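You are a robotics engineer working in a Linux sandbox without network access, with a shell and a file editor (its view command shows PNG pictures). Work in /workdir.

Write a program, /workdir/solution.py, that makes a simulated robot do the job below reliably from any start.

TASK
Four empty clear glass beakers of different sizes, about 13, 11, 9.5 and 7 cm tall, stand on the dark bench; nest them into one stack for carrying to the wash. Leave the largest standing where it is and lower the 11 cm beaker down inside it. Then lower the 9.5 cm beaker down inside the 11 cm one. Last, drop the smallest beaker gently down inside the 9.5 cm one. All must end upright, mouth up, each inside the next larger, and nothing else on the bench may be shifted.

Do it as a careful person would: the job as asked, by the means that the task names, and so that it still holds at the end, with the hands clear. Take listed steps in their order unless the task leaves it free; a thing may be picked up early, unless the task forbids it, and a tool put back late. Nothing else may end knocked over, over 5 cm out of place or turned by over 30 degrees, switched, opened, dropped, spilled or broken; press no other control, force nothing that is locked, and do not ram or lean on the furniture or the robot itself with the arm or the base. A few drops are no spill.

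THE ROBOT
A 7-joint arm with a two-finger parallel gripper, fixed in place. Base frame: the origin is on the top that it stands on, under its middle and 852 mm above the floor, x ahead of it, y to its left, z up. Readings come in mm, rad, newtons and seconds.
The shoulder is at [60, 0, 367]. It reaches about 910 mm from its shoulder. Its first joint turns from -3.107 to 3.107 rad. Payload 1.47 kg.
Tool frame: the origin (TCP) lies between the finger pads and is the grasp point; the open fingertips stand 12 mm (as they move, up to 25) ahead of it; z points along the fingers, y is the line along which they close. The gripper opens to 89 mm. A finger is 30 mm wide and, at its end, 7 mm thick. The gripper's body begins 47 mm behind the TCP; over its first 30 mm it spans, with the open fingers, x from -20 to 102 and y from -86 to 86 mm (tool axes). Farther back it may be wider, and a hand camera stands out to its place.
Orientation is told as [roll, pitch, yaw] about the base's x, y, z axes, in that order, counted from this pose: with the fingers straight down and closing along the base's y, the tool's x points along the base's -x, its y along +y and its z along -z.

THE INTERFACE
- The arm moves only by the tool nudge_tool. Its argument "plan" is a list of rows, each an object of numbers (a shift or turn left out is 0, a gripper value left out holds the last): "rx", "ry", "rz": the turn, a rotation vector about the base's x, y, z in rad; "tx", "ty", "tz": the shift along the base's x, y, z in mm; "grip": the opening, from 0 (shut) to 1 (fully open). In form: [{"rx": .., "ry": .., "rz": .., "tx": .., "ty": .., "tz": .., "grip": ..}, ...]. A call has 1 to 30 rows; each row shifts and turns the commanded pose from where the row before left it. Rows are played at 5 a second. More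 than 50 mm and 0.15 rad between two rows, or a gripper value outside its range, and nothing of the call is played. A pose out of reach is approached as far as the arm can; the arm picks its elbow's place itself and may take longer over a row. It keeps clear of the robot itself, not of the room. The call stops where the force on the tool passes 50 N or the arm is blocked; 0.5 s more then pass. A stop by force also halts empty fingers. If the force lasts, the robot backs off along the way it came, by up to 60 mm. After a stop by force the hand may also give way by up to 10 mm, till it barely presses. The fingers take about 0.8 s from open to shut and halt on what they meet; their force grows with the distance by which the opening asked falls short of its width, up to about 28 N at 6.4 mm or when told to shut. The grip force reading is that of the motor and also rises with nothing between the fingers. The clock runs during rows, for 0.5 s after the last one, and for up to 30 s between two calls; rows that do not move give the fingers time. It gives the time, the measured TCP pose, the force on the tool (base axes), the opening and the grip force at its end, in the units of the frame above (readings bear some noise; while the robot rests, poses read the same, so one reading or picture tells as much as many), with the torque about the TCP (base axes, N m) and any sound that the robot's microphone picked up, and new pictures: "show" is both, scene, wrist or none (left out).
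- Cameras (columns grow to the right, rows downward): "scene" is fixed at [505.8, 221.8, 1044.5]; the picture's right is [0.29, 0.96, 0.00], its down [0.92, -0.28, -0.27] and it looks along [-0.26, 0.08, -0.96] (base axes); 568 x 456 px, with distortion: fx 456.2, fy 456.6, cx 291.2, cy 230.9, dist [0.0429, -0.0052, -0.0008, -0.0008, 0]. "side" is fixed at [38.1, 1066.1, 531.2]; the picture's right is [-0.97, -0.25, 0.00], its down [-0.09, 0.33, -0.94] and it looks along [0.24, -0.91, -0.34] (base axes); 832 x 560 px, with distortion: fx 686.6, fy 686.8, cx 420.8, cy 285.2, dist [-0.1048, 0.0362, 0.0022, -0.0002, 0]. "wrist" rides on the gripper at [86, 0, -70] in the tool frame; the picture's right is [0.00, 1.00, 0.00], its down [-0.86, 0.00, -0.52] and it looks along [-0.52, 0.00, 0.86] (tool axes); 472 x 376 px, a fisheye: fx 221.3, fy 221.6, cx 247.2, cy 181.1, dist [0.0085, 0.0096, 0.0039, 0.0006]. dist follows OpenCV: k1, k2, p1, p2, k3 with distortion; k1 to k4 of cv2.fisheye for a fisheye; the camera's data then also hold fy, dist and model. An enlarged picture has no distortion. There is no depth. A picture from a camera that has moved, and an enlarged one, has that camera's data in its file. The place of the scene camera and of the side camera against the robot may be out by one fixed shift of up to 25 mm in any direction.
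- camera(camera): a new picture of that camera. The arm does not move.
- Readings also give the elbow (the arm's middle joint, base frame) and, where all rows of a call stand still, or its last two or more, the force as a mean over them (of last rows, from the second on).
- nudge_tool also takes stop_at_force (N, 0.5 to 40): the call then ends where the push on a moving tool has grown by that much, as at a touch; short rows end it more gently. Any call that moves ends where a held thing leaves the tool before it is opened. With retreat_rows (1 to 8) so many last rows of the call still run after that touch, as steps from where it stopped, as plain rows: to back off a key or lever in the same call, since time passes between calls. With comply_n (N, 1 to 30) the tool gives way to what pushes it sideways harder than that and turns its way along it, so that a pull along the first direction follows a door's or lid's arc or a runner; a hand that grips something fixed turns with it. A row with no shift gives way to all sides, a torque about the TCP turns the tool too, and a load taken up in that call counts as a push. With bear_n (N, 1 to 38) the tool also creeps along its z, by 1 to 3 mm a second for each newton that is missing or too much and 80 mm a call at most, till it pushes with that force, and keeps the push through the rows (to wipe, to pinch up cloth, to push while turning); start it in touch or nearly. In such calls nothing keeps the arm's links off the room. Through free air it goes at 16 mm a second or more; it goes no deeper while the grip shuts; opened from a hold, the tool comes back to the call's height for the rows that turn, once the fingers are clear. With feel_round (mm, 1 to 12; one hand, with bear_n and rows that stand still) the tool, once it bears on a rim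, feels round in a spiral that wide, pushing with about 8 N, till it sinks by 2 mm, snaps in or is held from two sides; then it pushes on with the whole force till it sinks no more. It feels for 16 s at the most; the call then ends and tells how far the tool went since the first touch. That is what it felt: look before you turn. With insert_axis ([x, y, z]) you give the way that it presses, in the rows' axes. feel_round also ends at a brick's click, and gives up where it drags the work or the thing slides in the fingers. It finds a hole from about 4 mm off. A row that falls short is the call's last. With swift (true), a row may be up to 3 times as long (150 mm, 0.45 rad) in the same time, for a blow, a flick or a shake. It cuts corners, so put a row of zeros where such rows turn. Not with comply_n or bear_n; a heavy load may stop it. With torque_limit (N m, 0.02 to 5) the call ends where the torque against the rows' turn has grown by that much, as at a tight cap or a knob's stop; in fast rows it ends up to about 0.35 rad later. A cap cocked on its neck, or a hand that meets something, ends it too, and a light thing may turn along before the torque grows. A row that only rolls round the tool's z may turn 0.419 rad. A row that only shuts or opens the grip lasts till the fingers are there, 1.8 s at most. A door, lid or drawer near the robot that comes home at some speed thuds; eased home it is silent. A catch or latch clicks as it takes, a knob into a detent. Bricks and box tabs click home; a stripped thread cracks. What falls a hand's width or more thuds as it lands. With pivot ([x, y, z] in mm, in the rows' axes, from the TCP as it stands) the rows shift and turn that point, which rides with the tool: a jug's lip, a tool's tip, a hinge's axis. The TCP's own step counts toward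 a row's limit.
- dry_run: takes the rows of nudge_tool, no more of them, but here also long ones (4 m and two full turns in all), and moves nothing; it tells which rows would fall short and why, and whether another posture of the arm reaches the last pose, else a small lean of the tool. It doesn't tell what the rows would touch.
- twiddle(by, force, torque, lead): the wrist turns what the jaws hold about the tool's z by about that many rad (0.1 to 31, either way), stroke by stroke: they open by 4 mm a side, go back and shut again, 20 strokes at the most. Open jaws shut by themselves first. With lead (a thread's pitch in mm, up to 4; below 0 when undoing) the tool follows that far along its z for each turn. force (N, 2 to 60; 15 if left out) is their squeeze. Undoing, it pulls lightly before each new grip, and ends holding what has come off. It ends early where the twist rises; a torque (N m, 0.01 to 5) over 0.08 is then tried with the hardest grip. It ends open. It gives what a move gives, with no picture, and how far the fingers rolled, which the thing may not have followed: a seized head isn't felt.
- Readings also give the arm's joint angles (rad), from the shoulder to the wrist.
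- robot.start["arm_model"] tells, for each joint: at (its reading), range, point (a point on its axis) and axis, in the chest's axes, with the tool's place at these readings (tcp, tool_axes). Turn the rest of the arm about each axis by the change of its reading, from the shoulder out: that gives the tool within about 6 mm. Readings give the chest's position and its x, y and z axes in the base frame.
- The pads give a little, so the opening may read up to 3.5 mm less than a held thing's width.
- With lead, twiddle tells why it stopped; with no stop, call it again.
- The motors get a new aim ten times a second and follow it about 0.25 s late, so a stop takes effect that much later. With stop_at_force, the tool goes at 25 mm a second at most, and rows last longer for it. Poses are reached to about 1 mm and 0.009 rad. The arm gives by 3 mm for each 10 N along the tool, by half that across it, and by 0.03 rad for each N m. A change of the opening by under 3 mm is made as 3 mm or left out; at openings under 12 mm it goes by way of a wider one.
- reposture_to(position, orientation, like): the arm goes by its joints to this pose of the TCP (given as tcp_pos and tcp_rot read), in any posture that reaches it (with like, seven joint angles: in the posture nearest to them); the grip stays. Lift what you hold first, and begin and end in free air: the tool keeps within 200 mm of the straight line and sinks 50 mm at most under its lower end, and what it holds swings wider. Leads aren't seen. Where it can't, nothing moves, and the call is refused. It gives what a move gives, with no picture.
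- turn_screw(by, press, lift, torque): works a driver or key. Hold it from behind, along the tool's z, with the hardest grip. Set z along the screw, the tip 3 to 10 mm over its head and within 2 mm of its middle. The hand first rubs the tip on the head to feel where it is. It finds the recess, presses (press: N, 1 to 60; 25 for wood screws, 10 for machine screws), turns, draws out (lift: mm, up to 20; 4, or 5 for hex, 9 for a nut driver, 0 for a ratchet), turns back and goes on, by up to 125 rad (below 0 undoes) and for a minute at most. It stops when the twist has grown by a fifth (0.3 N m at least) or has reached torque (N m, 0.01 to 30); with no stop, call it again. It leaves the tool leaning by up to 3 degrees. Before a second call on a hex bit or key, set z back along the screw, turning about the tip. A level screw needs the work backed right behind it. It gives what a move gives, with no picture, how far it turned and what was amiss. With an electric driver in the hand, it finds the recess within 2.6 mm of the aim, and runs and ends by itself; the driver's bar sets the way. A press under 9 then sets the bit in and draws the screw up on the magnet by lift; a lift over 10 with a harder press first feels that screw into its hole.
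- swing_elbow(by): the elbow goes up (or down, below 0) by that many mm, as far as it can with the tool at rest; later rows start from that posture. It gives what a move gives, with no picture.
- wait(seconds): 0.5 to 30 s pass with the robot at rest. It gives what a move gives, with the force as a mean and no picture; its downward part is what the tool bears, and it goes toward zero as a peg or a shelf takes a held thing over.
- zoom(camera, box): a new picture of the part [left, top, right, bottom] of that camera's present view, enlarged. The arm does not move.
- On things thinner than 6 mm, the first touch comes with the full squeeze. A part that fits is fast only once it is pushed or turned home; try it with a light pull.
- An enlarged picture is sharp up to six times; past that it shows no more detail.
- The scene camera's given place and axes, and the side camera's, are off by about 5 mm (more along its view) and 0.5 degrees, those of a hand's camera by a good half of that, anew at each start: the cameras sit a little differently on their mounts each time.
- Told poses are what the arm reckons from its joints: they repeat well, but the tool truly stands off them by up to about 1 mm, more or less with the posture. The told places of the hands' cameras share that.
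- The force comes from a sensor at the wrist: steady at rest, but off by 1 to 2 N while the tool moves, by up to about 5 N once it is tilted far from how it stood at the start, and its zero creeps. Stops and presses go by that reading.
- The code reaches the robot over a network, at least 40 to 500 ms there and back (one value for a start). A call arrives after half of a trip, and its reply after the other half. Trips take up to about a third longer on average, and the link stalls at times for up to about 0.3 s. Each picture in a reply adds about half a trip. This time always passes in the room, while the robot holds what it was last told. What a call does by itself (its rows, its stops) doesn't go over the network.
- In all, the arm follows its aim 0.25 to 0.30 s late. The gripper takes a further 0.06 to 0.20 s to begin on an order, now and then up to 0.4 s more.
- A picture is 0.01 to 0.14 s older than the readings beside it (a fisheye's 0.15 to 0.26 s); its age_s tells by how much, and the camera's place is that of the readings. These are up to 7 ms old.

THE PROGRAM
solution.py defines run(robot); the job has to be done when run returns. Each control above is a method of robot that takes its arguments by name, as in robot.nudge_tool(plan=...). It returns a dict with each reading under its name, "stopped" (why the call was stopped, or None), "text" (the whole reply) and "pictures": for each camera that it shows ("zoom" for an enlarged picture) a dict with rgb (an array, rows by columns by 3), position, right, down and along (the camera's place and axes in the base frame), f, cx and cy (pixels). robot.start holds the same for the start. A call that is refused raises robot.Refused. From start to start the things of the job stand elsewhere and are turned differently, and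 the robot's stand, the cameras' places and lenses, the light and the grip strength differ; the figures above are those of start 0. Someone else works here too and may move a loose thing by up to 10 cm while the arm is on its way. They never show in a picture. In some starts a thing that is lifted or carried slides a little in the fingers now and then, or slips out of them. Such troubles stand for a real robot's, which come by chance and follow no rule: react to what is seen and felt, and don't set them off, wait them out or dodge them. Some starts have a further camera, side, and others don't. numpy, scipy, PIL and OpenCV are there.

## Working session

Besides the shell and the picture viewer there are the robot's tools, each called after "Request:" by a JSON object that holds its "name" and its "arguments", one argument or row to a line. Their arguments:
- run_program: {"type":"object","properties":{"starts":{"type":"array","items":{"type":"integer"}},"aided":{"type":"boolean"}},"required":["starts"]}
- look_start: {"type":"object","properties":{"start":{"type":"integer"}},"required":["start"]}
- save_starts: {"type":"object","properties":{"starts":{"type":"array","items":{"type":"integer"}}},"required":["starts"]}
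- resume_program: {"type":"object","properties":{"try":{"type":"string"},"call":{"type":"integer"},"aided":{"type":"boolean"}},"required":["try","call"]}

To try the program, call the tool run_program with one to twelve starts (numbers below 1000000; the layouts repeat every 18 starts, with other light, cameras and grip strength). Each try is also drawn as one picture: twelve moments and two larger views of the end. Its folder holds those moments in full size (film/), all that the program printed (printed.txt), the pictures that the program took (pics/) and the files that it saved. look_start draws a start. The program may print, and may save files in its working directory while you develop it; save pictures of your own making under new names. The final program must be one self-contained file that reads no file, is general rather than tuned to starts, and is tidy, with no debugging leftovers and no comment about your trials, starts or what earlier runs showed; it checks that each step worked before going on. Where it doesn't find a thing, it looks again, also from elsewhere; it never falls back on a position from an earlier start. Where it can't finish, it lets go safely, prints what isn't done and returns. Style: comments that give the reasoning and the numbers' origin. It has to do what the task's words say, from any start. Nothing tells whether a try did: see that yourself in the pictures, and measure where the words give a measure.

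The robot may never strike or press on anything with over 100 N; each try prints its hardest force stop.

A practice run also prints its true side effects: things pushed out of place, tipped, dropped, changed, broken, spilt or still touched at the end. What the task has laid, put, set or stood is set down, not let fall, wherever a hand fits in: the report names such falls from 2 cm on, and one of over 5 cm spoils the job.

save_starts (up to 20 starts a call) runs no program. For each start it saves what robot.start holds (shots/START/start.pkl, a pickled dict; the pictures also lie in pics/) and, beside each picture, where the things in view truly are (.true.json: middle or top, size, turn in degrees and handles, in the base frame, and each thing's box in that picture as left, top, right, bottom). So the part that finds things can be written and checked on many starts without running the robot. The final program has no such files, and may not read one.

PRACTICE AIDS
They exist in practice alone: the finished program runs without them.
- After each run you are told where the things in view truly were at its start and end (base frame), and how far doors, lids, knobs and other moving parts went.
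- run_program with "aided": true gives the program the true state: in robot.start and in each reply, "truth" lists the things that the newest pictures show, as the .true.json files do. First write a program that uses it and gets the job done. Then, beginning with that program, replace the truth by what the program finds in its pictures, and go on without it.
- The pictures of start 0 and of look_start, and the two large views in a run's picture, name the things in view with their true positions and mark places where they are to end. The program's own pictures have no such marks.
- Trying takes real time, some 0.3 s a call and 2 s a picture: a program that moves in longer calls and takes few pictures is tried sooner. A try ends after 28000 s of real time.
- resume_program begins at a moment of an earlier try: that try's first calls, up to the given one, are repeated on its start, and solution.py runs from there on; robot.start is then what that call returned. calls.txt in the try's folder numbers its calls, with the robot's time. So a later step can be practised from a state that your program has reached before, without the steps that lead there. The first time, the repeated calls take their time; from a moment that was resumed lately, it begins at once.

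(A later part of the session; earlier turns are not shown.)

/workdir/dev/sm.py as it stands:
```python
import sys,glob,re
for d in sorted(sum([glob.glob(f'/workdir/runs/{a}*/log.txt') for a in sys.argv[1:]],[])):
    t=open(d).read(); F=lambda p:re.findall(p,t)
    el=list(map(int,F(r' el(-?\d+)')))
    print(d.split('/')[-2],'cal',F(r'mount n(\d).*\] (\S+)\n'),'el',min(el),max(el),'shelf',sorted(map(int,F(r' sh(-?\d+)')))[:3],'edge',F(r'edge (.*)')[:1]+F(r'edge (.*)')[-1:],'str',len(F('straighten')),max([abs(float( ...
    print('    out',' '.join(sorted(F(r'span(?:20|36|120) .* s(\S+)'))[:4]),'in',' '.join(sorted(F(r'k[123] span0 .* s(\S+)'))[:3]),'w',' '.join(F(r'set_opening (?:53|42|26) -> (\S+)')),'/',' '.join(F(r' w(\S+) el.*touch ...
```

Request:
{"name": "run_program", "arguments": {
  "starts": [54,107,105]
}}

```text
start 54: the program ran to its end; ended at 228 s after 141 calls; force stops 0; side effects: none; picture: runs/024_start54/film.png
truly, at the start (base frame, mm): glass beaker middle [440.0, 356.0, 55.0], turned -153.0 degrees; beaker top [258.0, 157.0, 4.0], turned -27.0 degrees; dirty glass beaker middle [117.0, 297.0, 47.0], turned -122.0 degrees; beaker top [440.0, 356.0, 4.0], turned -153.0 degrees; glass beaker middle [594.0, 300.0, 35.0], turned 141.0 degrees; dirty beaker top [117.0, 297.0, 4.0], turned -122.0 degrees; ring binder middle [418.0, -117.0, 159.0], turned -137.0 degrees; ring binder middle [356.0, -174.0, 159.0], turned -137.0 degrees; ring binder middle [293.0, -232.0, 159.0], turned -137.0 degrees; ring binder middle [231.0, -290.0, 159.0], turned -137.0 degrees; glass beaker middle [258.0, 157.0, 63.0], turned -27.0 degrees
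truly, at the end (base frame, mm): glass beaker middle [257.0, 157.0, 59.0], turned -158.0 degrees; beaker top [258.0, 157.0, 4.0], turned -27.0 degrees; dirty glass beaker middle [257.0, 157.0, 55.0], turned -162.0 degrees; beaker top [257.0, 157.0, 8.0], turned -158.0 degrees; glass beaker middle [257.0, 158.0, 47.0], turned 151.0 degrees; dirty beaker top [257.0, 157.0, 12.0], turned -162.0 degrees; glass beaker middle [258.0, 157.0, 63.0], turned -27.0 degrees; ring binder middle [418.0, -117.0, 159.0], turned -137.0 degrees; ring binder middle [356.0, -174.0, 159.0], turned -137.0 degrees; ring binder middle [293.0, -232.0, 159.0], turned -137.0 degrees; pen middle [515.0, 0.0, 5.0], turned -47.0 degrees
truly, parts that move: stapler arm turns from 0 (shut) to 9 (open) degrees: -0 at the start, -0 to -0 on the way, -0 at the end; sixth assay bench cabinet top drawer slides from 0 (shut) to 430 (open) mm: 0 at the start, 0 to 0 on the way, 0 at the end
All four beakers stand nested.

start 107: the program ran to its end; ended at 249 s after 141 calls; force stops 0; side effects: none; picture: runs/024_start107/film.png
truly, at the start (base frame, mm): glass beaker middle [355.0, 230.0, 46.0], turned 165.0 degrees; beaker top [457.0, -102.0, -6.0], turned 152.0 degrees; dirty glass beaker middle [579.0, -24.0, 38.0], turned -97.0 degrees; beaker top [355.0, 230.0, -6.0], turned 165.0 degrees; glass beaker middle [843.0, -121.0, 25.0], turned 156.0 degrees; dirty beaker top [579.0, -24.0, -6.0], turned -97.0 degrees; tip box middle [436.0, -269.0, 672.0], turned -176.0 degrees; glass beaker middle [457.0, -102.0, 54.0], turned 152.0 degrees; tip box middle [582.0, -255.0, 672.0], turned -178.0 degrees; safety goggles middle [504.0, -275.0, 27.0], turned -175.0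 degrees; ring binder middle [175.0, -293.0, 149.0], turned -175.0 degrees; pen middle [322.0, -260.0, -5.0], turned -85.0 degrees
truly, at the end (base frame, mm): glass beaker middle [457.0, -103.0, 50.0], turned 113.0 degrees; beaker top [457.0, -102.0, -6.0], turned 152.0 degrees; dirty glass beaker middle [456.0, -103.0, 46.0], turned -109.0 degrees; beaker top [457.0, -103.0, -2.0], turned 113.0 degrees; glass beaker middle [452.0, -104.0, 37.0], turned 102.0 degrees; dirty beaker top [456.0, -103.0, 2.0], turned -109.0 degrees; glass beaker middle [457.0, -102.0, 54.0], turned 152.0 degrees; safety goggles middle [504.0, -275.0, 27.0], turned -175.0 degrees; pen middle [322.0, -260.0, -5.0], turned -85.0 degrees; ring binder middle [175.0, -293.0, 149.0], turned -175.0 degrees; stapler arm middle [769.0, -222.0, 31.0], turned to -0.0 degrees (shut 0.0, open 9.0); tip box middle [436.0, -269.0, 672.0], turned -176.0 degrees; stapler middle [771.0, -222.0, 6.0], turned -155.0 degrees; tip box middle [582.0, -255.0, 672.0], turned -178.0 degrees; ring binder middle [90.0, -300.0, 149.0], turned -175.0 degrees; rubber stamp middle [804.0, -28.0, 29.0], turned -175.0 degrees
truly, parts that move: stapler arm turns from 0 (shut) to 9 (open) degrees: -0 at the start, -0 to -0 on the way, -0 at the end; sixth assay bench cabinet top drawer slides from 0 (shut) to 430 (open) mm: 0 at the start, 0 to 0 on the way, 0 at the end
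All four beakers stand nested.

start 105: the program ran to its end; ended at 211 s after 125 calls; force stops 0; side effects: none; picture: runs/024_start105/film.png
truly, at the start (base frame, mm): glass beaker middle [455.0, 504.0, 52.0], turned -145.0 degrees; beaker top [256.0, 123.0, 0.0], turned 121.0 degrees; dirty glass beaker middle [317.0, 571.0, 44.0], turned 141.0 degrees; beaker top [455.0, 504.0, 0.0], turned -145.0 degrees; glass beaker middle [518.0, 231.0, 31.0], turned 61.0 degrees; dirty beaker top [317.0, 571.0, 0.0], turned 141.0 degrees; ring binder middle [402.0, -110.0, 155.0], turned -134.0 degrees; glass beaker middle [256.0, 123.0, 60.0], turned 121.0 degrees; safety goggles middle [638.0, 121.0, 34.0], turned -134.0 degrees; ring binder middle [343.0, -171.0, 155.0], turned -134.0 degrees
truly, at the end (base frame, mm): glass beaker middle [255.0, 122.0, 56.0], turned -164.0 degrees; beaker top [256.0, 123.0, 0.0], turned 121.0 degrees; dirty glass beaker middle [254.0, 122.0, 52.0], turned 108.0 degrees; beaker top [255.0, 122.0, 4.0], turned -164.0 degrees; glass beaker middle [258.0, 120.0, 43.0], turned 69.0 degrees; dirty beaker top [254.0, 122.0, 8.0], turned 108.0 degrees; glass beaker middle [256.0, 123.0, 60.0], turned 121.0 degrees; ring binder middle [402.0, -110.0, 155.0], turned -134.0 degrees; ring binder middle [343.0, -171.0, 155.0], turned -134.0 degrees; ring binder middle [284.0, -233.0, 155.0], turned -134.0 degrees; pen middle [491.0, 12.0, 1.0], turned -44.0 degrees; ring binder middle [226.0, -294.0, 155.0], turned -134.0 degrees; safety goggles middle [638.0, 121.0, 34.0], turned -134.0 degrees
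truly, parts that move: stapler arm turns from 0 (shut) to 9 (open) degrees: -0 at the start, -0 to -0 on the way, -0 at the end
All four beakers stand nested.
```

```bash
cd /workdir && python dev/sm.py 024 | cut -c1-230
```

```text
024_start105 cal [('5', '5.6'), ('4', '1.6')] el -111 23 shelf [17, 58, 58] edge ['-44 240', '-44 240'] str 10 0.79 plans - - -
    out 0.58 0.59 0.59 0.63 in 0.12 0.60 0.66 w 48.0 35.2 18.4 /  sway 0.59 [1.8 0. ] 0.44 [ 0.6 -1.2 ] 0.74 [0. 0. 0.] touch 
024_start107 cal [('6', '2.0')] el -17 186 shelf [6, 43, 45] edge ['-86 260', '-86 270'] str 9 0.99 plans - - None [(24,0.0),(24,0.3)] [(2,0.3),(2,0.9)]
    out 0.44 0.51 0.69 0.70 in 0.25 0.68 0.69 w 48.8 38.1 22.7 / 54.4 sway 0.88 [ 0.6 -0.6 ] 0.79 [1.8 0. ] 0.76 [-1.8 0. ] touch 48.7
024_start54 cal [('6', '2.8')] el -113 269 shelf [30, 63, 63] edge ['-46 230', '-46 230'] str 13 0.87 plans - - -
    out 0.64 0.69 0.78 0.79 in 0.25 0.76 0.77 w 48.8 36.8 22.0 / 48.8 sway 0.69 [0.6 0.6] 0.92 [0.6 1.2] 0.82 [ 0.6 -0.6 ] touch 107.4
```

```bash
cd /workdir && wc -l dev/sol.py && sed -n 1,330p dev/sol.py
```

```text
964 dev/sol.py
"""Nest four glass beakers into the largest one.

Nested walls stand only about 3 mm apart, so no finger fits between them. Each
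beaker is therefore carried from inside, by spreading the fingers in its mouth.

Clear glass shows only as a faint outline, so beakers are found by matching
their known outline: roughly in the room's cameras, then closely in the wrist
camera, whose mounting error is first solved from several views of one beaker.

Lengths are in mm, in the base frame. A "foot" is the middle of a beaker's
underside. A "turn" is the hand's (lean, yaw); it leans about the closing line.
"""
from collections import namedtuple
from contextlib import suppress

import cv2
import numpy as np
from scipy import ndimage
from scipy.optimize import least_squares, minimize
from scipy.spatial import cKDTree
from scipy.spatial.transform import Rotation

UP = np.array([0.0, 0.0, 1.0])

# The beakers' measures, largest first: height, outer radius of wall and of lip.
NAME = ("13 cm beaker", "11 cm beaker", "9.5 cm beaker", "7 cm beaker")
HEIGHT = (127, 111, 95, 70)
WALL = (47, 41, 35, 26.5)
LIP = (48.7, 42.7, 36.8, 27.7)
FLOOR = 4

# A grip puts the TCP `level` over the foot and from there `ahead` along the
# fingers. They go in at the opening `free` and are then asked for `hold`.
Grip = namedtuple("Grip", "level ahead free hold")
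# Inside, the tips go 28 to 31 deep. Any shallower, the wall folds them inward and the
# hold is weak. They meet the glass at openings of 48, 37 and 21; `hold` is 5 past that.
INSIDE = {1: Grip(103, 0, 28, 53), 2: Grip(85, -4, 16, 42), 3: Grip(61, -6, 3, 26)}
# With the TCP any lower over the bench, the fingers' linkage would wedge in the
# largest mouth. The feet are then 0, 6 and 21 over the floors they are to stand on.
RELEASE_LEVEL = {1: 107, 2: 103, 3: 100}
# Outside, 22 under the lip keeps the gripper's body off the rim at any lean.
OUTSIDE = {k: Grip(HEIGHT[k] - 22, 0, min(89, 2 * WALL[k] + 20), 2 * WALL[k] - 9) for k in INSIDE}
OPEN = 89
# Spread fingers sit askew in the mouth when they lean. Up to these leans
# (degrees) that hardly matters; they hold up to 14, where the reach needs it.
EASY_LEAN = {1: 8, 2: 8, 3: 4}
INSIDE_LEANS = np.arange(-8, 15, 2)
ANY_LEANS = np.arange(-8, 45, 2)

# The tallest things on the bench are ring binders. A shelf hangs 628 over it, from
# 500 behind its front edge on; it is taken as larger, since the elbow strays a little.
TALL_TOP = 320
SHELF_LEVEL, SHELF_DEPTH = 613, 470
SURVEY_LEVEL = 295  # TCP over the bench: the camera passes over the binders, the hand under the shelf
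HOVER_LEVEL = 180   # TCP over the bench: the fingertips pass 28 over the largest beaker
LIFT = 150          # a carried beaker passes 23 over the largest

# From the arm's model: the wrist joint can be 643 from the shoulder, and the last
# joint turns 3.05 rad either way. Both limits are used with a margin.
SHOULDER = np.array([60.0, 0.0, 367.0])
WRIST_REACH = 635
ROLLS = np.linspace(-2.4, 2.4, 17)
# The hanging hand as balls (x, y, z, radius): camera, bracket, linkages, body.
HAND = np.array([[-72, 0, 85, 38], [-55, 0, 135, 40], [0, 52, 70, 35], [0, -52, 70, 35],
                 [0, 0, 115, 50], [0, 0, 190, 48], [0, 0, 260, 48]], float)
# The forearm likewise: behind the wrist joint, to the right along that joint's
# axis, to the right along the elbow's, radius.
FOREARM = np.array([[0, 0, 0, 42], [0, 45, 0, 35], [0, 82, 0, 35], [60, 60, 0, 30],
                    [150, 0, 0, 44], [245, 0, 75, 40], [320, 0, 75, 40]], float)

# edge_match gives a beaker about 0.75 in plain view, and 0.4 to 0.6 behind
# other glass or against glare. Where there is none it gives up to 0.28, and
# for a beaker of the next size up to 0.4.
PRESENT, RIGHT_SIZE = 0.33, 0.43
# Parts of an outline, as steps of trace() with n = 12.
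LIP_AND_SIDES, NEAR_LIP, NEAR_FOOT = np.r_[:144], np.r_[:16, 80:96], np.r_[96:101, 139:164, 220:240]


class Trouble(Exception):
    """A step did not work as planned."""


# ---------------------------------------------------------------- geometry

def norm(v):
    return np.linalg.norm(v, axis=-1)


def unit(v):
    return v / (norm(v)[..., None] + 1e-9)


def apart(a, b):
    """Level distance."""
    return norm(a[..., :2] - b[..., :2])


def grid(*axes):
    return np.stack(np.meshgrid(*axes, indexing="ij"), -1).reshape(-1, len(axes)).astype(float)


def either_way(extent, step):
    return step * np.arange(-(extent // step), extent // step + 1)


def outward_yaw(point):
    """The yaw at which the last joint reads zero: the camera is on the far side."""
    return np.arctan2(point[1], point[0] - SHOULDER[0]) + np.pi


def pointing(turn):
    return Rotation.from_euler("yz", turn).apply(-UP)


def grasp_point(foot, grip, turn):
    return foot + grip.level * UP + grip.ahead * pointing(turn)


def backed_up(point, turn, z):
    """Where the TCP gets to height z by backing from a point along the fingers."""
    axis = pointing(turn)
    return point + axis * (z - point[2]) / axis[2]


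def arm_balls(points, turns):
    """For a row of poses, with the elbow uppermost: the wrist joint, and the balls' centres and radii.

    From the arm's model: the wrist joint lies 247 behind the TCP and 76 toward the shoulder.
    It is 351 from the elbow, which is 298 from the shoulder and 0.22 rad under the forearm's axis.
    """
    frames = Rotation.from_euler("yz", turns).as_matrix()
    back, along = frames[:, :, 2], (points - SHOULDER) * [1, 1, 0]
    for _ in range(3):  # the wrist's place and the forearm's direction depend on each other
        wrist_axis = unit(np.cross(along, back))
        wrist = points + 247 * back + 76 * np.cross(wrist_axis, back)
        out, span = unit(wrist - SHOULDER), norm(wrist - SHOULDER)[:, None]
        elbow_axis = unit(np.cross(out, UP))
        dip = 0.22 + np.arccos(np.minimum((span ** 2 + 351 ** 2 - 298 ** 2) / (2 * 351 * span), 1))
        along = np.cos(dip) * out + np.sin(dip) * np.cross(out, elbow_axis)
    hand = points[:, None] + HAND[:, :3] @ frames.transpose(0, 2, 1)
    forearm = wrist[:, None] + FOREARM[:, :3] @ np.stack([-along, wrist_axis, elbow_axis], 1)
    return wrist, np.hstack([hand, forearm]), np.r_[HAND[:, 3], FOREARM[:, 3]]


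# ---------------------------------------------------------------- pictures

def axes_of(cam):
    return np.array([cam["right"], cam["down"], cam["along"]])


def placed(cam, position, axes):
    return dict(cam, position=position, right=axes[0], down=axes[1], along=axes[2])


def remounted(cam, mount):
    """The camera, shifted by mount[:3] and turned by mount[3:] in its own axes."""
    axes = axes_of(cam)
    return placed(cam, cam["position"] + mount[:3] @ axes, Rotation.from_rotvec(mount[3:]).as_matrix() @ axes)


def project(cam, points):
    """Pixel indices of points in an enlarged picture or in the wrist's fisheye."""
    x, y, z = np.moveaxis((points - cam["position"]) @ axes_of(cam).T, -1, 0)
    if cam.get("model") == "fisheye":
        r = np.hypot(x, y) + 1e-9
        angle = np.arctan2(r, z)
        scale = cam["f"] * angle * np.polyval([*cam["dist"][::-1], 1], angle ** 2) / r
    else:
        scale = cam["f"] / np.maximum(z, 1)
    return np.stack([x * scale + cam["cx"] - 0.5, y * scale + cam["cy"] - 0.5], -1).astype(np.float32)


def sample(image, pixels):
    """The image at a table of pixels; zero outside it."""
    return cv2.remap(np.asarray(image, np.float32), pixels, None, cv2.INTER_LINEAR)


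def past_fingers(cam):
    """Which pixels show the room. The fisheye has fingers from 0.1 rad under its middle, and ends 1.05 rad out."""
    rows, columns = np.indices(cam["rgb"].shape[:2])
    right, down = (columns - cam["cx"]) / cam["f"], (rows - cam["cy"]) / cam["f"]
    return (down < 0.1) & (np.hypot(right, down) < 1.05) | (cam.get("model") != "fisheye")


def pixels_per_mm(cam, point):
    return cam["f"] / norm(point - cam["position"])


def blur(image, sigma):
    return cv2.GaussianBlur(image, (0, 0), sigma)


def log_grey(cam):
    return np.log(cam["rgb"].astype(np.float32).mean(2) + 10)


def line_field(cam, width):
    """Which way lines run at each pixel (as a doubled angle), however faint they are.

    Strength is levelled off just above the picture's grain, so that a bold
    edge counts hardly more than glass; broad streaks are taken out.
    """
    width = max(0.8, width)
    grey = blur(log_grey(cam), max(0.8, 0.35 * width))
    gx, gy = cv2.Scharr(grey, -1, 1, 0), cv2.Scharr(grey, -1, 0, 1)
    power = gx * gx + gy * gy
    grain = 2 * np.median(power) + 1e-6
    tensor = blur(np.dstack([gx * gx - gy * gy, 2 * gx * gy, power]) / np.sqrt(power + grain)[..., None], width)
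    field = tensor[..., :2] / (tensor[..., 2:] + 0.7 * np.sqrt(grain))
    return field - 0.7 * blur(field, 5 * width)


def edge_field(cam, width):
    """Which way it gets brighter at each pixel, levelled off likewise."""
    width = max(0.8, width)
    grey = blur(log_grey(cam), width) - blur(log_grey(cam), 4 * width)
    slope = np.dstack([cv2.Scharr(grey, -1, 1, 0), cv2.Scharr(grey, -1, 0, 1)])
    power = (slope ** 2).sum(2)
    return slope / np.sqrt(power + 6 * np.median(power) + 1e-9)[..., None]


def trace(cam, field, k, feet, inset, n):
    """Field, direction and length of each step round beaker k's outline, for each foot.

    The steps are 8n round the lip, 2n along each side and 8n round the foot.
    """
    h, r = HEIGHT[k], WALL[k] - inset
    feet = np.atleast_2d(feet)[:, None]
    across = np.cross(UP, cam["position"] - feet)
    v = unit(across)
    u = np.cross(v, UP)
    angle = np.linspace(0, 2 * np.pi, 8 * n + 1)[:, None]
    ring = np.cos(angle) * u + np.sin(angle) * v
    # The sides show where sight lines touch the wall: nowhere, from over the mouth.
    cos = np.minimum(r / (norm(across)[..., None] + 1e-9), 1)
    sin = np.sqrt(1 - cos ** 2)
    rise = np.linspace(5, h - 9, 2 * n + 1)[:, None] * (cos < 1) * UP
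    curves = [(h - 0.5 - inset) * UP + (LIP[k] - inset) * ring,
              r * (cos * u + sin * v) + rise,
              r * (cos * u - sin * v) + rise[:, ::-1],
              3 * UP + (r - 0.7) * ring]
    pixels = [project(cam, feet + curve) for curve in curves]
    steps = np.hstack([np.diff(p, axis=1) for p in pixels])
    middles = np.hstack([p[:, :-1] for p in pixels]) + steps / 2
    return sample(field, middles), unit(steps), norm(steps) + 1e-9


def line_match(cam, field, k, feet):
    """How well and how evenly lines follow the outline: tolerant, for searching."""
    f, d, length = trace(cam, field, k, feet, inset=1, n=4)
    agree = f[..., 0] * (d[..., 1] ** 2 - d[..., 0] ** 2) - 2 * f[..., 1] * d[..., 0] * d[..., 1]
    length[:, -32:] *= 0.6  # the foot is the faintest part
    agree = agree.reshape(len(f), -1, 4).mean(2)
    weight = length.reshape(len(f), -1, 4).sum(2)
    mean = np.average(agree, 1, weight)
    return mean - 0.5 * np.sqrt(np.average((agree - mean[:, None]) ** 2, 1, weight))


def edge_match(cam, field, k, feet, part=LIP_AND_SIDES):
    """How much of the outline's part is brighter inside than out, up to 1: sharp, for measuring."""
    f, d, length = (steps[:, part] for steps in trace(cam, field, k, feet, inset=0, n=12))
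    return np.average(f[..., 0] * d[..., 1] - f[..., 1] * d[..., 0], 1, length)


def match_all(match, cam, field, k, feet, *part):
    return np.hstack([match(cam, field, k, some, *part) for some in np.array_split(feet, len(feet) // 1000 + 1)])


def search(cam, bench):
    """Leads (score, beaker, foot) to what looks like a beaker within the arm's reach."""
    xs, ys = np.arange(-200, 950, 3), np.arange(-850, 850, 3)
    feet = grid(xs, ys, [bench])
    pixels = project(cam, feet + 45 * UP)
    reach = apart(feet, SHOULDER)
    shown = (pixels > 0).all(1) & (pixels < cam["rgb"].shape[1::-1]).all(1) & (reach > 170) & (reach < 860)
    if not shown.any():
        return []
    scale = np.median(pixels_per_mm(cam, feet[shown]))
    field = line_field(cam, 1.3 * scale)
    scores = np.zeros((4, len(feet)))
    scores[:, shown] = [match_all(line_match, cam, field, k, feet[shown]) for k in range(4)]
    best = scores.max(0).reshape(len(xs), len(ys))
    leads = []
    # Beakers score 0.2 to 0.45, chance likenesses mostly under 0.15.
    for i in np.flatnonzero((best == ndimage.maximum_filter(best, 21)) & (best > 0.12)):
        around = cv2.getRectSubPix(cam["rgb"], (int(120 * scale),) * 2, pixels[i].tolist()).mean(2)
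        if 25 < np.percentile(around, 25) < 110:  # the bench's grey, unlike walls and floor
            leads.append((best.flat[i], scores[:, i].argmax(), feet[i]))
    return leads


def fit(cam, k, foot, span, slack):
    """The middle of beaker k's lip and its edge_match, for a foot within span (and slack in height) of this one."""
    rise = HEIGHT[k] * UP
    scale = pixels_per_mm(cam, foot + rise)
    stages = [(line_match, line_field(cam, 1.3 * scale), either_way(span, 2), either_way(slack, 5)),
              (edge_match, edge_field(cam, 0.7 * scale), either_way(7.5, 0.7), either_way(slack, 2.5))]
    for match, field, shifts, heights in stages:
        ray = foot + rise - cam["position"]
        basis = np.array([[1, 0, 0], [0, 1, 0], ray / ray[2]])
        feet = foot + grid(shifts, shifts, heights) @ basis
        foot = feet[match_all(match, cam, field, k, feet).argmax()]
    field = edge_field(cam, 0.4 * scale)
    best = minimize(lambda x: -edge_match(cam, field, k, foot + x @ basis)[0], np.zeros(3), method="Nelder-Mead",
                    options=dict(initial_simplex=np.eye(4, 3) * [0.5, 0.5, 1.5], xatol=0.02))
    return foot + best.x @ basis + rise, -best.fun


def solve_mount(sightings):
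    """From (picture, lip as fitted in it): the true lip, the camera's mount error, each picture's misfit.

    Misfits count in standard errors: the mount's are the camera's stated
    ones; a fit is good to 0.3 mm across the view and 2 mm along it.
    """
    def misfit(x):
        errors = [x[3:] / [3, 3, 5, 0.009, 0.009, 0.009]]
        for cam, lip in sightings:
            true = remounted(cam, x[3:])
            seen = axes_of(cam) @ (lip - cam["position"])
            due = axes_of(true) @ (x[:3] - true["position"])
            errors += [(unit(due) - unit(seen)) * norm(seen) / 0.3, [(norm(due) - norm(seen)) / 2]]
        return np.concatenate(errors)

    best = least_squares(misfit, np.r_[sightings[0][1], np.zeros(6)], loss="soft_l1", x_scale=[1] * 6 + [0.003] * 3)
    return best.x[:3], best.x[3:], np.abs(best.fun[6:]).reshape(-1, 4).max(1)


class FrontEdge:
    """The bench's front edge: the straight step from dark to light on which the pictures agree best."""
    INWARD = Rotation.from_euler("z", np.arange(0, 360, 2)[:, None], degrees=True).apply([1, 0, 0])
```

```bash
cd /workdir && sed -n 330,660p dev/sol.py
```

```text
    INWARD = Rotation.from_euler("z", np.arange(0, 360, 2)[:, None], degrees=True).apply([1, 0, 0])
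    OFFSETS = np.arange(60, 420, 10)  # from the shoulder, which stands in front of the shelf

    def __init__(self, pictures):
        cam = pictures["scene"]
        aim = cam["position"] - np.multiply(cam["along"], cam["position"][2] / cam["along"][2])
        # The scene camera is aimed at the work, which lies along the bench from the robot.
        self.to_work = unit((aim - SHOULDER) * [1, 1, 0])
        self.votes = np.zeros((len(self.INWARD), len(self.OFFSETS)))
        self.votes[abs(self.INWARD @ self.to_work) > 0.65] = -np.inf
        self.inward = self.offset = None
        for cam in pictures.values():
            self.add(cam)

    def add(self, cam):
        nearest = SHOULDER * [1, 1, 0] - self.OFFSETS[:, None] * self.INWARD[:, None]
        along = either_way(1100, 30)[:, None] * np.cross(UP, self.INWARD)[:, None]
        points = nearest[:, :, None] + along[:, None]
        pixels = project(cam, np.vstack(points))
        grey = np.where(sample(past_fingers(cam), pixels) > 0.99, sample(blur(log_grey(cam), 1), pixels), np.nan)
        grey = grey.reshape(points.shape[:3])
        for n in (1, 2):  # the floor is over twice as bright; where no step shows, that speaks against a line
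            step = grey[:, 2 * n:] - grey[:, :-2 * n]
            self.votes[:, n:-n] += np.nansum(np.clip(step, 0, 0.6) - 0.15, 2)
        i, j = np.unravel_index(self.votes.argmax(), self.votes.shape)
        self.inward, self.offset = self.INWARD[i], self.OFFSETS[j]

    def depth(self, points):
        """How far points lie behind the edge."""
        return (points - SHOULDER) @ self.inward + self.offset

    def ahead(self, distance):
        """The place (x, y) that far along the bench from the shoulder."""
        along = np.cross(UP, self.inward)
        return (SHOULDER + distance * along * np.sign(along @ self.to_work))[:2]


class BenchMap:
    """Where the bench is bare and where tall things stand, from the wrist's wide pictures.

    The binders are strongly coloured and the bench is dark grey. A column over
    the bench is taken as tall if it looks coloured up to 110 mm or more and
    the bench hardly ever shows through it.
    """
    XS, YS = np.arange(-250, 1000, 10), np.arange(-900, 900, 10)
    CELLS = grid(XS, YS)
    LEVELS = np.array([0, 35, 70, 110, 150, 190, 230])

    def __init__(self):
        self.in_view, self.grey, self.coloured = np.zeros((3, len(self.CELLS), len(self.LEVELS)))
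        self.taken = np.zeros(len(self.CELLS), bool)
        self.tall = cKDTree(self.CELLS[:0])

    def add(self, cam):
        rgb = blur(cam["rgb"].astype(np.float32), 1.5) + 5
        clear = past_fingers(cam)
        central = abs(np.arange(rgb.shape[1]) - cam["cx"]) < 0.4 * cam["f"]
        ratio = rgb / np.median(rgb[clear & central], 0)
        coloured = (ratio.max(2) > 1.4 * ratio.min(2)) & (ratio.max(2) > 0.3)
        grey = clear & ~coloured & (ratio.mean(2) > 0.45) & (ratio.mean(2) < 1.5)
        points = np.pad(self.CELLS, [(0, 0), (0, 1)])[:, None] + self.LEVELS[:, None] * UP
        pixels = project(cam, points)
        self.in_view += sample(clear, pixels)
        self.grey += sample(grey, pixels)
        self.coloured += sample(coloured, pixels)
        votes = self.coloured.sum(1)
        high = self.coloured[:, self.LEVELS >= 110].sum(1) >= 1
        blobs = ndimage.label((high & (votes >= 3.5) & (votes > 5 * self.grey.sum(1))).reshape(len(self.XS), -1))[0].ravel()
        # A small coloured thing right under the camera passes too, but only on a few cells.
        self.tall = cKDTree(self.CELLS[(blobs > 0) & (np.bincount(blobs)[blobs] >= 80)])

    def mark_taken(self, place):
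        self.taken |= apart(self.CELLS, place) < 90

    def room(self):
        """How far each cell is from anything not seen to be bare bench."""
        bare = (self.grey[:, 0] > 0.4 * self.in_view[:, 0]) & (self.coloured[:, 0] < 0.5)
        return cKDTree(self.CELLS[self.taken | ~bare]).query(self.CELLS)[0]


# ---------------------------------------------------------------- motion

class Arm:
    """Straight moves to absolute poses."""

    def __init__(self, robot):
        self.robot, self.state = robot, robot.start
        self.bumps = 0  # how often something unforeseen was in the way

    @property
    def point(self):
        return np.array(self.state["tcp_pos"])

    @property
    def rotation(self):
        return Rotation.from_euler("xyz", self.state["tcp_rot"])

    @property
    def turn(self):
        """The yaw is unwrapped by the last joint, so that turns stay in that joint's range."""
        _, lean, yaw = self.state["tcp_rot"]
        wound = outward_yaw(self.point) - self.state["joint angles"][6]
        return np.array([lean, yaw + 2 * np.pi * round((wound - yaw) / (2 * np.pi))])

    def play(self, point, turn, speed, opening=None, **options):
        """Play one straight move; tell whether it ran to its end."""
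        start, end = np.r_[self.state["tcp_rot"][0], self.turn], np.r_[0, turn]
        # Rows last 0.2 s and may turn 0.15 rad.
        count = int(max(norm(point - self.point) / (0.2 * speed), norm(end - start) / 0.13)) + 1
        rotations = Rotation.from_euler("xyz", np.linspace(start, end, count + 1))
        shift = (point - self.point) / count
        rows = [dict(zip(("tx", "ty", "tz", "rx", "ry", "rz"), np.r_[shift, step].tolist()))
                for step in (rotations[1:] * rotations[:-1].inv()).as_rotvec()]
        if opening is not None:
            rows[0]["grip"] = opening / OPEN
        rows.append({"tx": 0.0})  # a picture is up to 0.26 s old: let the arm settle for it
        for i in range(0, len(rows), 30):
            self.state = self.robot.nudge_tool(plan=rows[i:i + 30], **options)
            if self.state["stopped"]:
                return False
        return True

    def go(self, point, turn, speed=150, opening=None):
        """Move in legs short enough to keep the elbow from straying."""
        far = apart(point, self.point) > 40 or norm(pointing(turn) - pointing(self.turn)) > 0.1
        legs = int(norm(point - self.point) / 220) + 1
        for pose in np.linspace(np.r_[self.point, self.turn], np.r_[point, turn], legs + 1)[1:]:
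            self.leg(pose[:3], pose[3:], speed, opening)
            if far:
                self.straighten()

    def leg(self, point, turn, speed=150, opening=None):
        """Move through what should be free air; back off if it is not."""
        start = np.r_[self.point, self.turn]
        if not self.play(point, turn, speed, opening):
            reason, here = self.state["stopped"], np.r_[self.point, self.turn]
            if "blocked" in reason or "force" in reason:
                self.bumps += 1
                pose = here + (start - here) * min(1, 60 / (norm((start - here)[:3]) + 1e-9))
                self.play(pose[:3], pose[3:], speed=60)
            raise Trouble(f"a move was stopped ({reason})")

    def straighten(self):
        """Bring the arm back into one upright plane: swung aside, the elbow can meet the shelf.

        Sideways moves twist the upper arm (joint 3), which swings the elbow out once the
        arm stretches. Only a small twist is undone by the joints: more would swing the tool.
        """
        wrist = arm_balls(self.point[None], self.turn[None])[0][0]
        left = unit(np.cross(UP, wrist - SHOULDER))
        for _ in range(6):
            aside, twist = abs((self.state["elbow"] - SHOULDER) @ left), abs(self.state["joint angles"][2])
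            if aside > (60 if twist < 0.8 else 15):
                self.state = self.robot.swing_elbow(by=100)
        q = self.state["joint angles"]
        if 0.2 < abs(q[2]) < 0.8:
            like = [outward_yaw(wrist) - np.pi, q[1] * np.cos(q[2]), 0, q[3], q[4] + q[1] * np.sin(q[2]), *q[5:]]
            with suppress(self.robot.Refused):
                self.state = self.robot.reposture_to(position=self.state["tcp_pos"], orientation=self.state["tcp_rot"],
                                                     like=np.array(like).tolist())

    def settle(self, point, turn):
        """Go there, and take out the error that a longer move leaves."""
        for _ in range(3):
            self.go(point, turn, speed=100)
            if norm(self.point - point) < 0.6 and norm(self.turn - turn) < 0.006:
                return
        if norm(self.point - point) > 2.5:
            raise Trouble("the arm falls short of its aim")

    def touches(self, point, turn, speed=25):
        """Move slowly, and tell whether a touch ended it; 3 N is just over the sensor's error."""
        return not self.play(point, turn, speed, stop_at_force=3)

    def set_opening(self, opening):
        self.state = self.robot.nudge_tool(plan=[{"grip": opening / OPEN}] + [{"tx": 0.0}] * 3)


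# ---------------------------------------------------------------- the job

class Nesting:
    def __init__(self, robot):
        self.robot, self.arm = robot, Arm(robot)
        self.edge, self.map = FrontEdge(robot.start["pictures"]), BenchMap()
        self.bench = -5.0         # the robot stands on the bench, give or take 1 cm; calibrate() measures it
        self.mount = None         # the wrist camera's mounting error
        self.feet = {}            # where each free-standing beaker was last seen
        self.leads = []           # unchecked sightings
        self.tried = []           # beakers at which a calibration was begun
        self.nested = 0           # how many beakers have been seen standing in the largest
        self.mouth = np.zeros(3)  # the innermost one's foot, from the largest one's
        self.begun = 0            # the smallest beaker whose turn has come
        self.grip = None          # the grip in use, while the fingers are at a beaker
        self.carried = None       # the beaker in the fingers
        self.roll = 0.4           # the last joint's favoured angle

    # ---- choosing poses

    def gaps(self, points, turns, ignored=()):
        """For a row of poses, how far each ball round the arm is from the shelf, tall things and beakers."""
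        _, centres, radii = arm_balls(points, turns)
        level = centres[..., 2] - self.bench
        # A hand that leans toward the wall takes the elbow with it, by about 250 a rad.
        caution = 250 * np.maximum(-pointing(turns) @ self.edge.inward, 0)[:, None] + 30 * self.arm.bumps
        things = [(SHELF_DEPTH - caution - self.edge.depth(centres), SHELF_LEVEL - level),
                  (self.map.tall.query(centres[..., :2])[0], level - TALL_TOP)]
        things += [(apart(centres, foot) - LIP[k], level - HEIGHT[k])
                   for k, foot in self.feet.items() if k not in ignored]
        outside, inside = np.hypot(*np.maximum(things, 0).swapaxes(0, 1)), np.minimum(np.max(things, 1), 0)
        return (outside + inside).min(0) - radii

    def crowding(self, start, start_turn, end, turn, ignored=()):
        """Cost of a straight move for coming within 18 of things; infinite out of reach."""
        points, turns = np.linspace(start, end, 9)[1:], np.linspace(start_turn, turn, 9)[1:]
        stretch = norm(arm_balls(points, turns)[0] - SHOULDER)
        if stretch[-1] > WRIST_REACH or stretch.max() > WRIST_REACH + 8:
            return np.inf
        intrusion = np.maximum(18 - self.gaps(points, turns, ignored), 0) ** 2
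        return (intrusion.max(0) + intrusion[-1]).sum() / 2

    def plan(self, stops, leans, ignored=(), easy=8):
        """One turn for each stop, all of one lean so that a carried beaker stays upright.

        A stop is (place, route); route(turn) lists the TCP's points there.
        Leans (degrees) past `easy` are a last resort. Gives None if none reaches every stop.
        """
        best_cost, best = np.inf, None
        for lean in sorted(leans, key=abs):
            total = 2 * lean ** 2 + 500 * max(abs(lean) - easy, 0)  # 8 degrees weigh like 11 mm less room
            if total >= best_cost:
                break
            point, turns = self.arm.point, [self.arm.turn]
            for place, route in stops:
                options = []
                for roll in ROLLS:
                    turn = np.array([np.radians(lean), outward_yaw(place) - roll])
                    points = route(turn)
                    cost = 5 * (roll - self.roll) ** 2 + self.crowding(point, turns[-1], points[0], turn, ignored)
                    cost += sum(self.crowding(a, turn, b, turn, ignored) for a, b in zip(points, points[1:]))
                    options.append((cost, turn, points[-1]))
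                cost, turn, point = min(options, key=lambda option: option[0])
                total += cost
                turns.append(turn)
            if total < best_cost:
                best_cost, best = total, turns[1:]
        return best

    def hover(self, target, level):
        """Point the hand at the target from that height over the bench."""
        def route(turn):
            return [backed_up(target, turn, self.bench + level)]

        turns = self.plan([(target, route)], ANY_LEANS)
        if turns is None:
            raise Trouble("a place to be looked at is out of reach")
        # Open fingers stay out of the view.
        self.arm.go(route(turns[0])[0], turns[0], opening=None if self.grip else OPEN)

    def middle(self):
        """A place amid the work that is well clear of shelf and binders."""
        return np.r_[self.edge.ahead(520), self.bench]

    def leave_start(self):
        """The arm may start twisted, close by the shelf or over the binders: get clear of them before all else.

        Raising the elbow untwists an upper arm that leans back (joint 2 below zero) only
        at a short reach, and one that leans forward only at a long one. It is upright at 480.
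        """
        leans_back = self.arm.state["joint angles"][1] < 0
        end = np.r_[self.edge.ahead(350 if leans_back else 580), self.arm.point[2]]
        for point in np.linspace(self.arm.point, end, 4)[1:]:
            self.arm.leg(point, [0, outward_yaw(point) - self.arm.state["joint angles"][6]], opening=OPEN)
            if leans_back and self.gaps(point[None], self.arm.turn[None]).min() > 0:
                self.arm.straighten()
        self.arm.straighten()
        self.arm.go(self.middle() + SURVEY_LEVEL * UP, [0, outward_yaw(self.middle())])
        self.survey()

    # ---- looking

    def wrist_picture(self, box=None):
        if box is None:
            cam = self.robot.camera(camera="wrist")["pictures"]["wrist"]
        else:
            cam = self.robot.zoom(camera="wrist", box=[int(v) for v in box])["pictures"]["zoom"]
        return cam if self.mount is None else remounted(cam, self.mount)

    def survey(self):
        cam = self.wrist_picture()
        self.edge.add(cam)
        self.map.add(cam)

    def close_up(self, k, foot, span):
        """An enlarged wrist picture of where beaker k would be with its foot within span of there."""
        start = self.robot.start
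        cam = start["pictures"]["wrist"]
        since = self.arm.rotation * Rotation.from_euler("xyz", start["tcp_rot"]).inv()
        cam = placed(cam, self.arm.point + since.apply(np.subtract(cam["position"], start["tcp_pos"])),
                     since.apply(axes_of(cam)))
        ring = Rotation.from_euler("z", np.arange(0, 6.2, 0.3)[:, None]).apply([LIP[k] + span + 4, 0, 0])
        pixels = project(cam, foot + np.vstack([ring, ring + HEIGHT[k] * UP]))
        pixels = np.clip(pixels, 0, cam["rgb"].shape[1::-1])
        return self.wrist_picture([*pixels.min(0), *pixels.max(0)])

    def measure(self, cam, k, guess, span, least=PRESENT):
        """Beaker k's foot, at the guess's height, or None if the picture does not show it there."""
        slack = 15 if self.mount is None else 3
        lip, score = fit(cam, k, guess, span, slack)
        excess = lip[2] - HEIGHT[k] - guess[2]
        # The known height fixes the distance better than the lip's apparent size does.
        ray = lip - cam["position"]
        foot = lip - ray * excess / ray[2] - HEIGHT[k] * UP
        if span and apart(foot, guess) < 1.5:
            score += 0.08  # a chance likeness would hardly lie just where the beaker is due
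        return foot if score >= least and abs(excess) <= slack + 6 else None

    def look(self, k, guess, span, least=PRESENT):
        """Note where beaker k stands if it is within span of the guess; tell whether it is."""
        foot = self.measure(self.close_up(k, guess, span), k, guess, span, least)
        if foot is not None:
            self.feet[k] = foot
        return foot is not None

    def scan_room(self, camera="scene"):
        """Gather leads from four overlapping enlargements: the plain picture is too coarse for glass."""
        if camera in self.robot.start["pictures"]:
            size = self.robot.start["pictures"][camera]["rgb"].shape[1::-1]
            for corner in grid([0, 0.42], [0, 0.42]):
                box = np.r_[corner * size, (corner + 0.58) * size].astype(int).tolist()
                self.leads += search(self.robot.zoom(camera=camera, box=box)["pictures"]["zoom"], self.bench)
```

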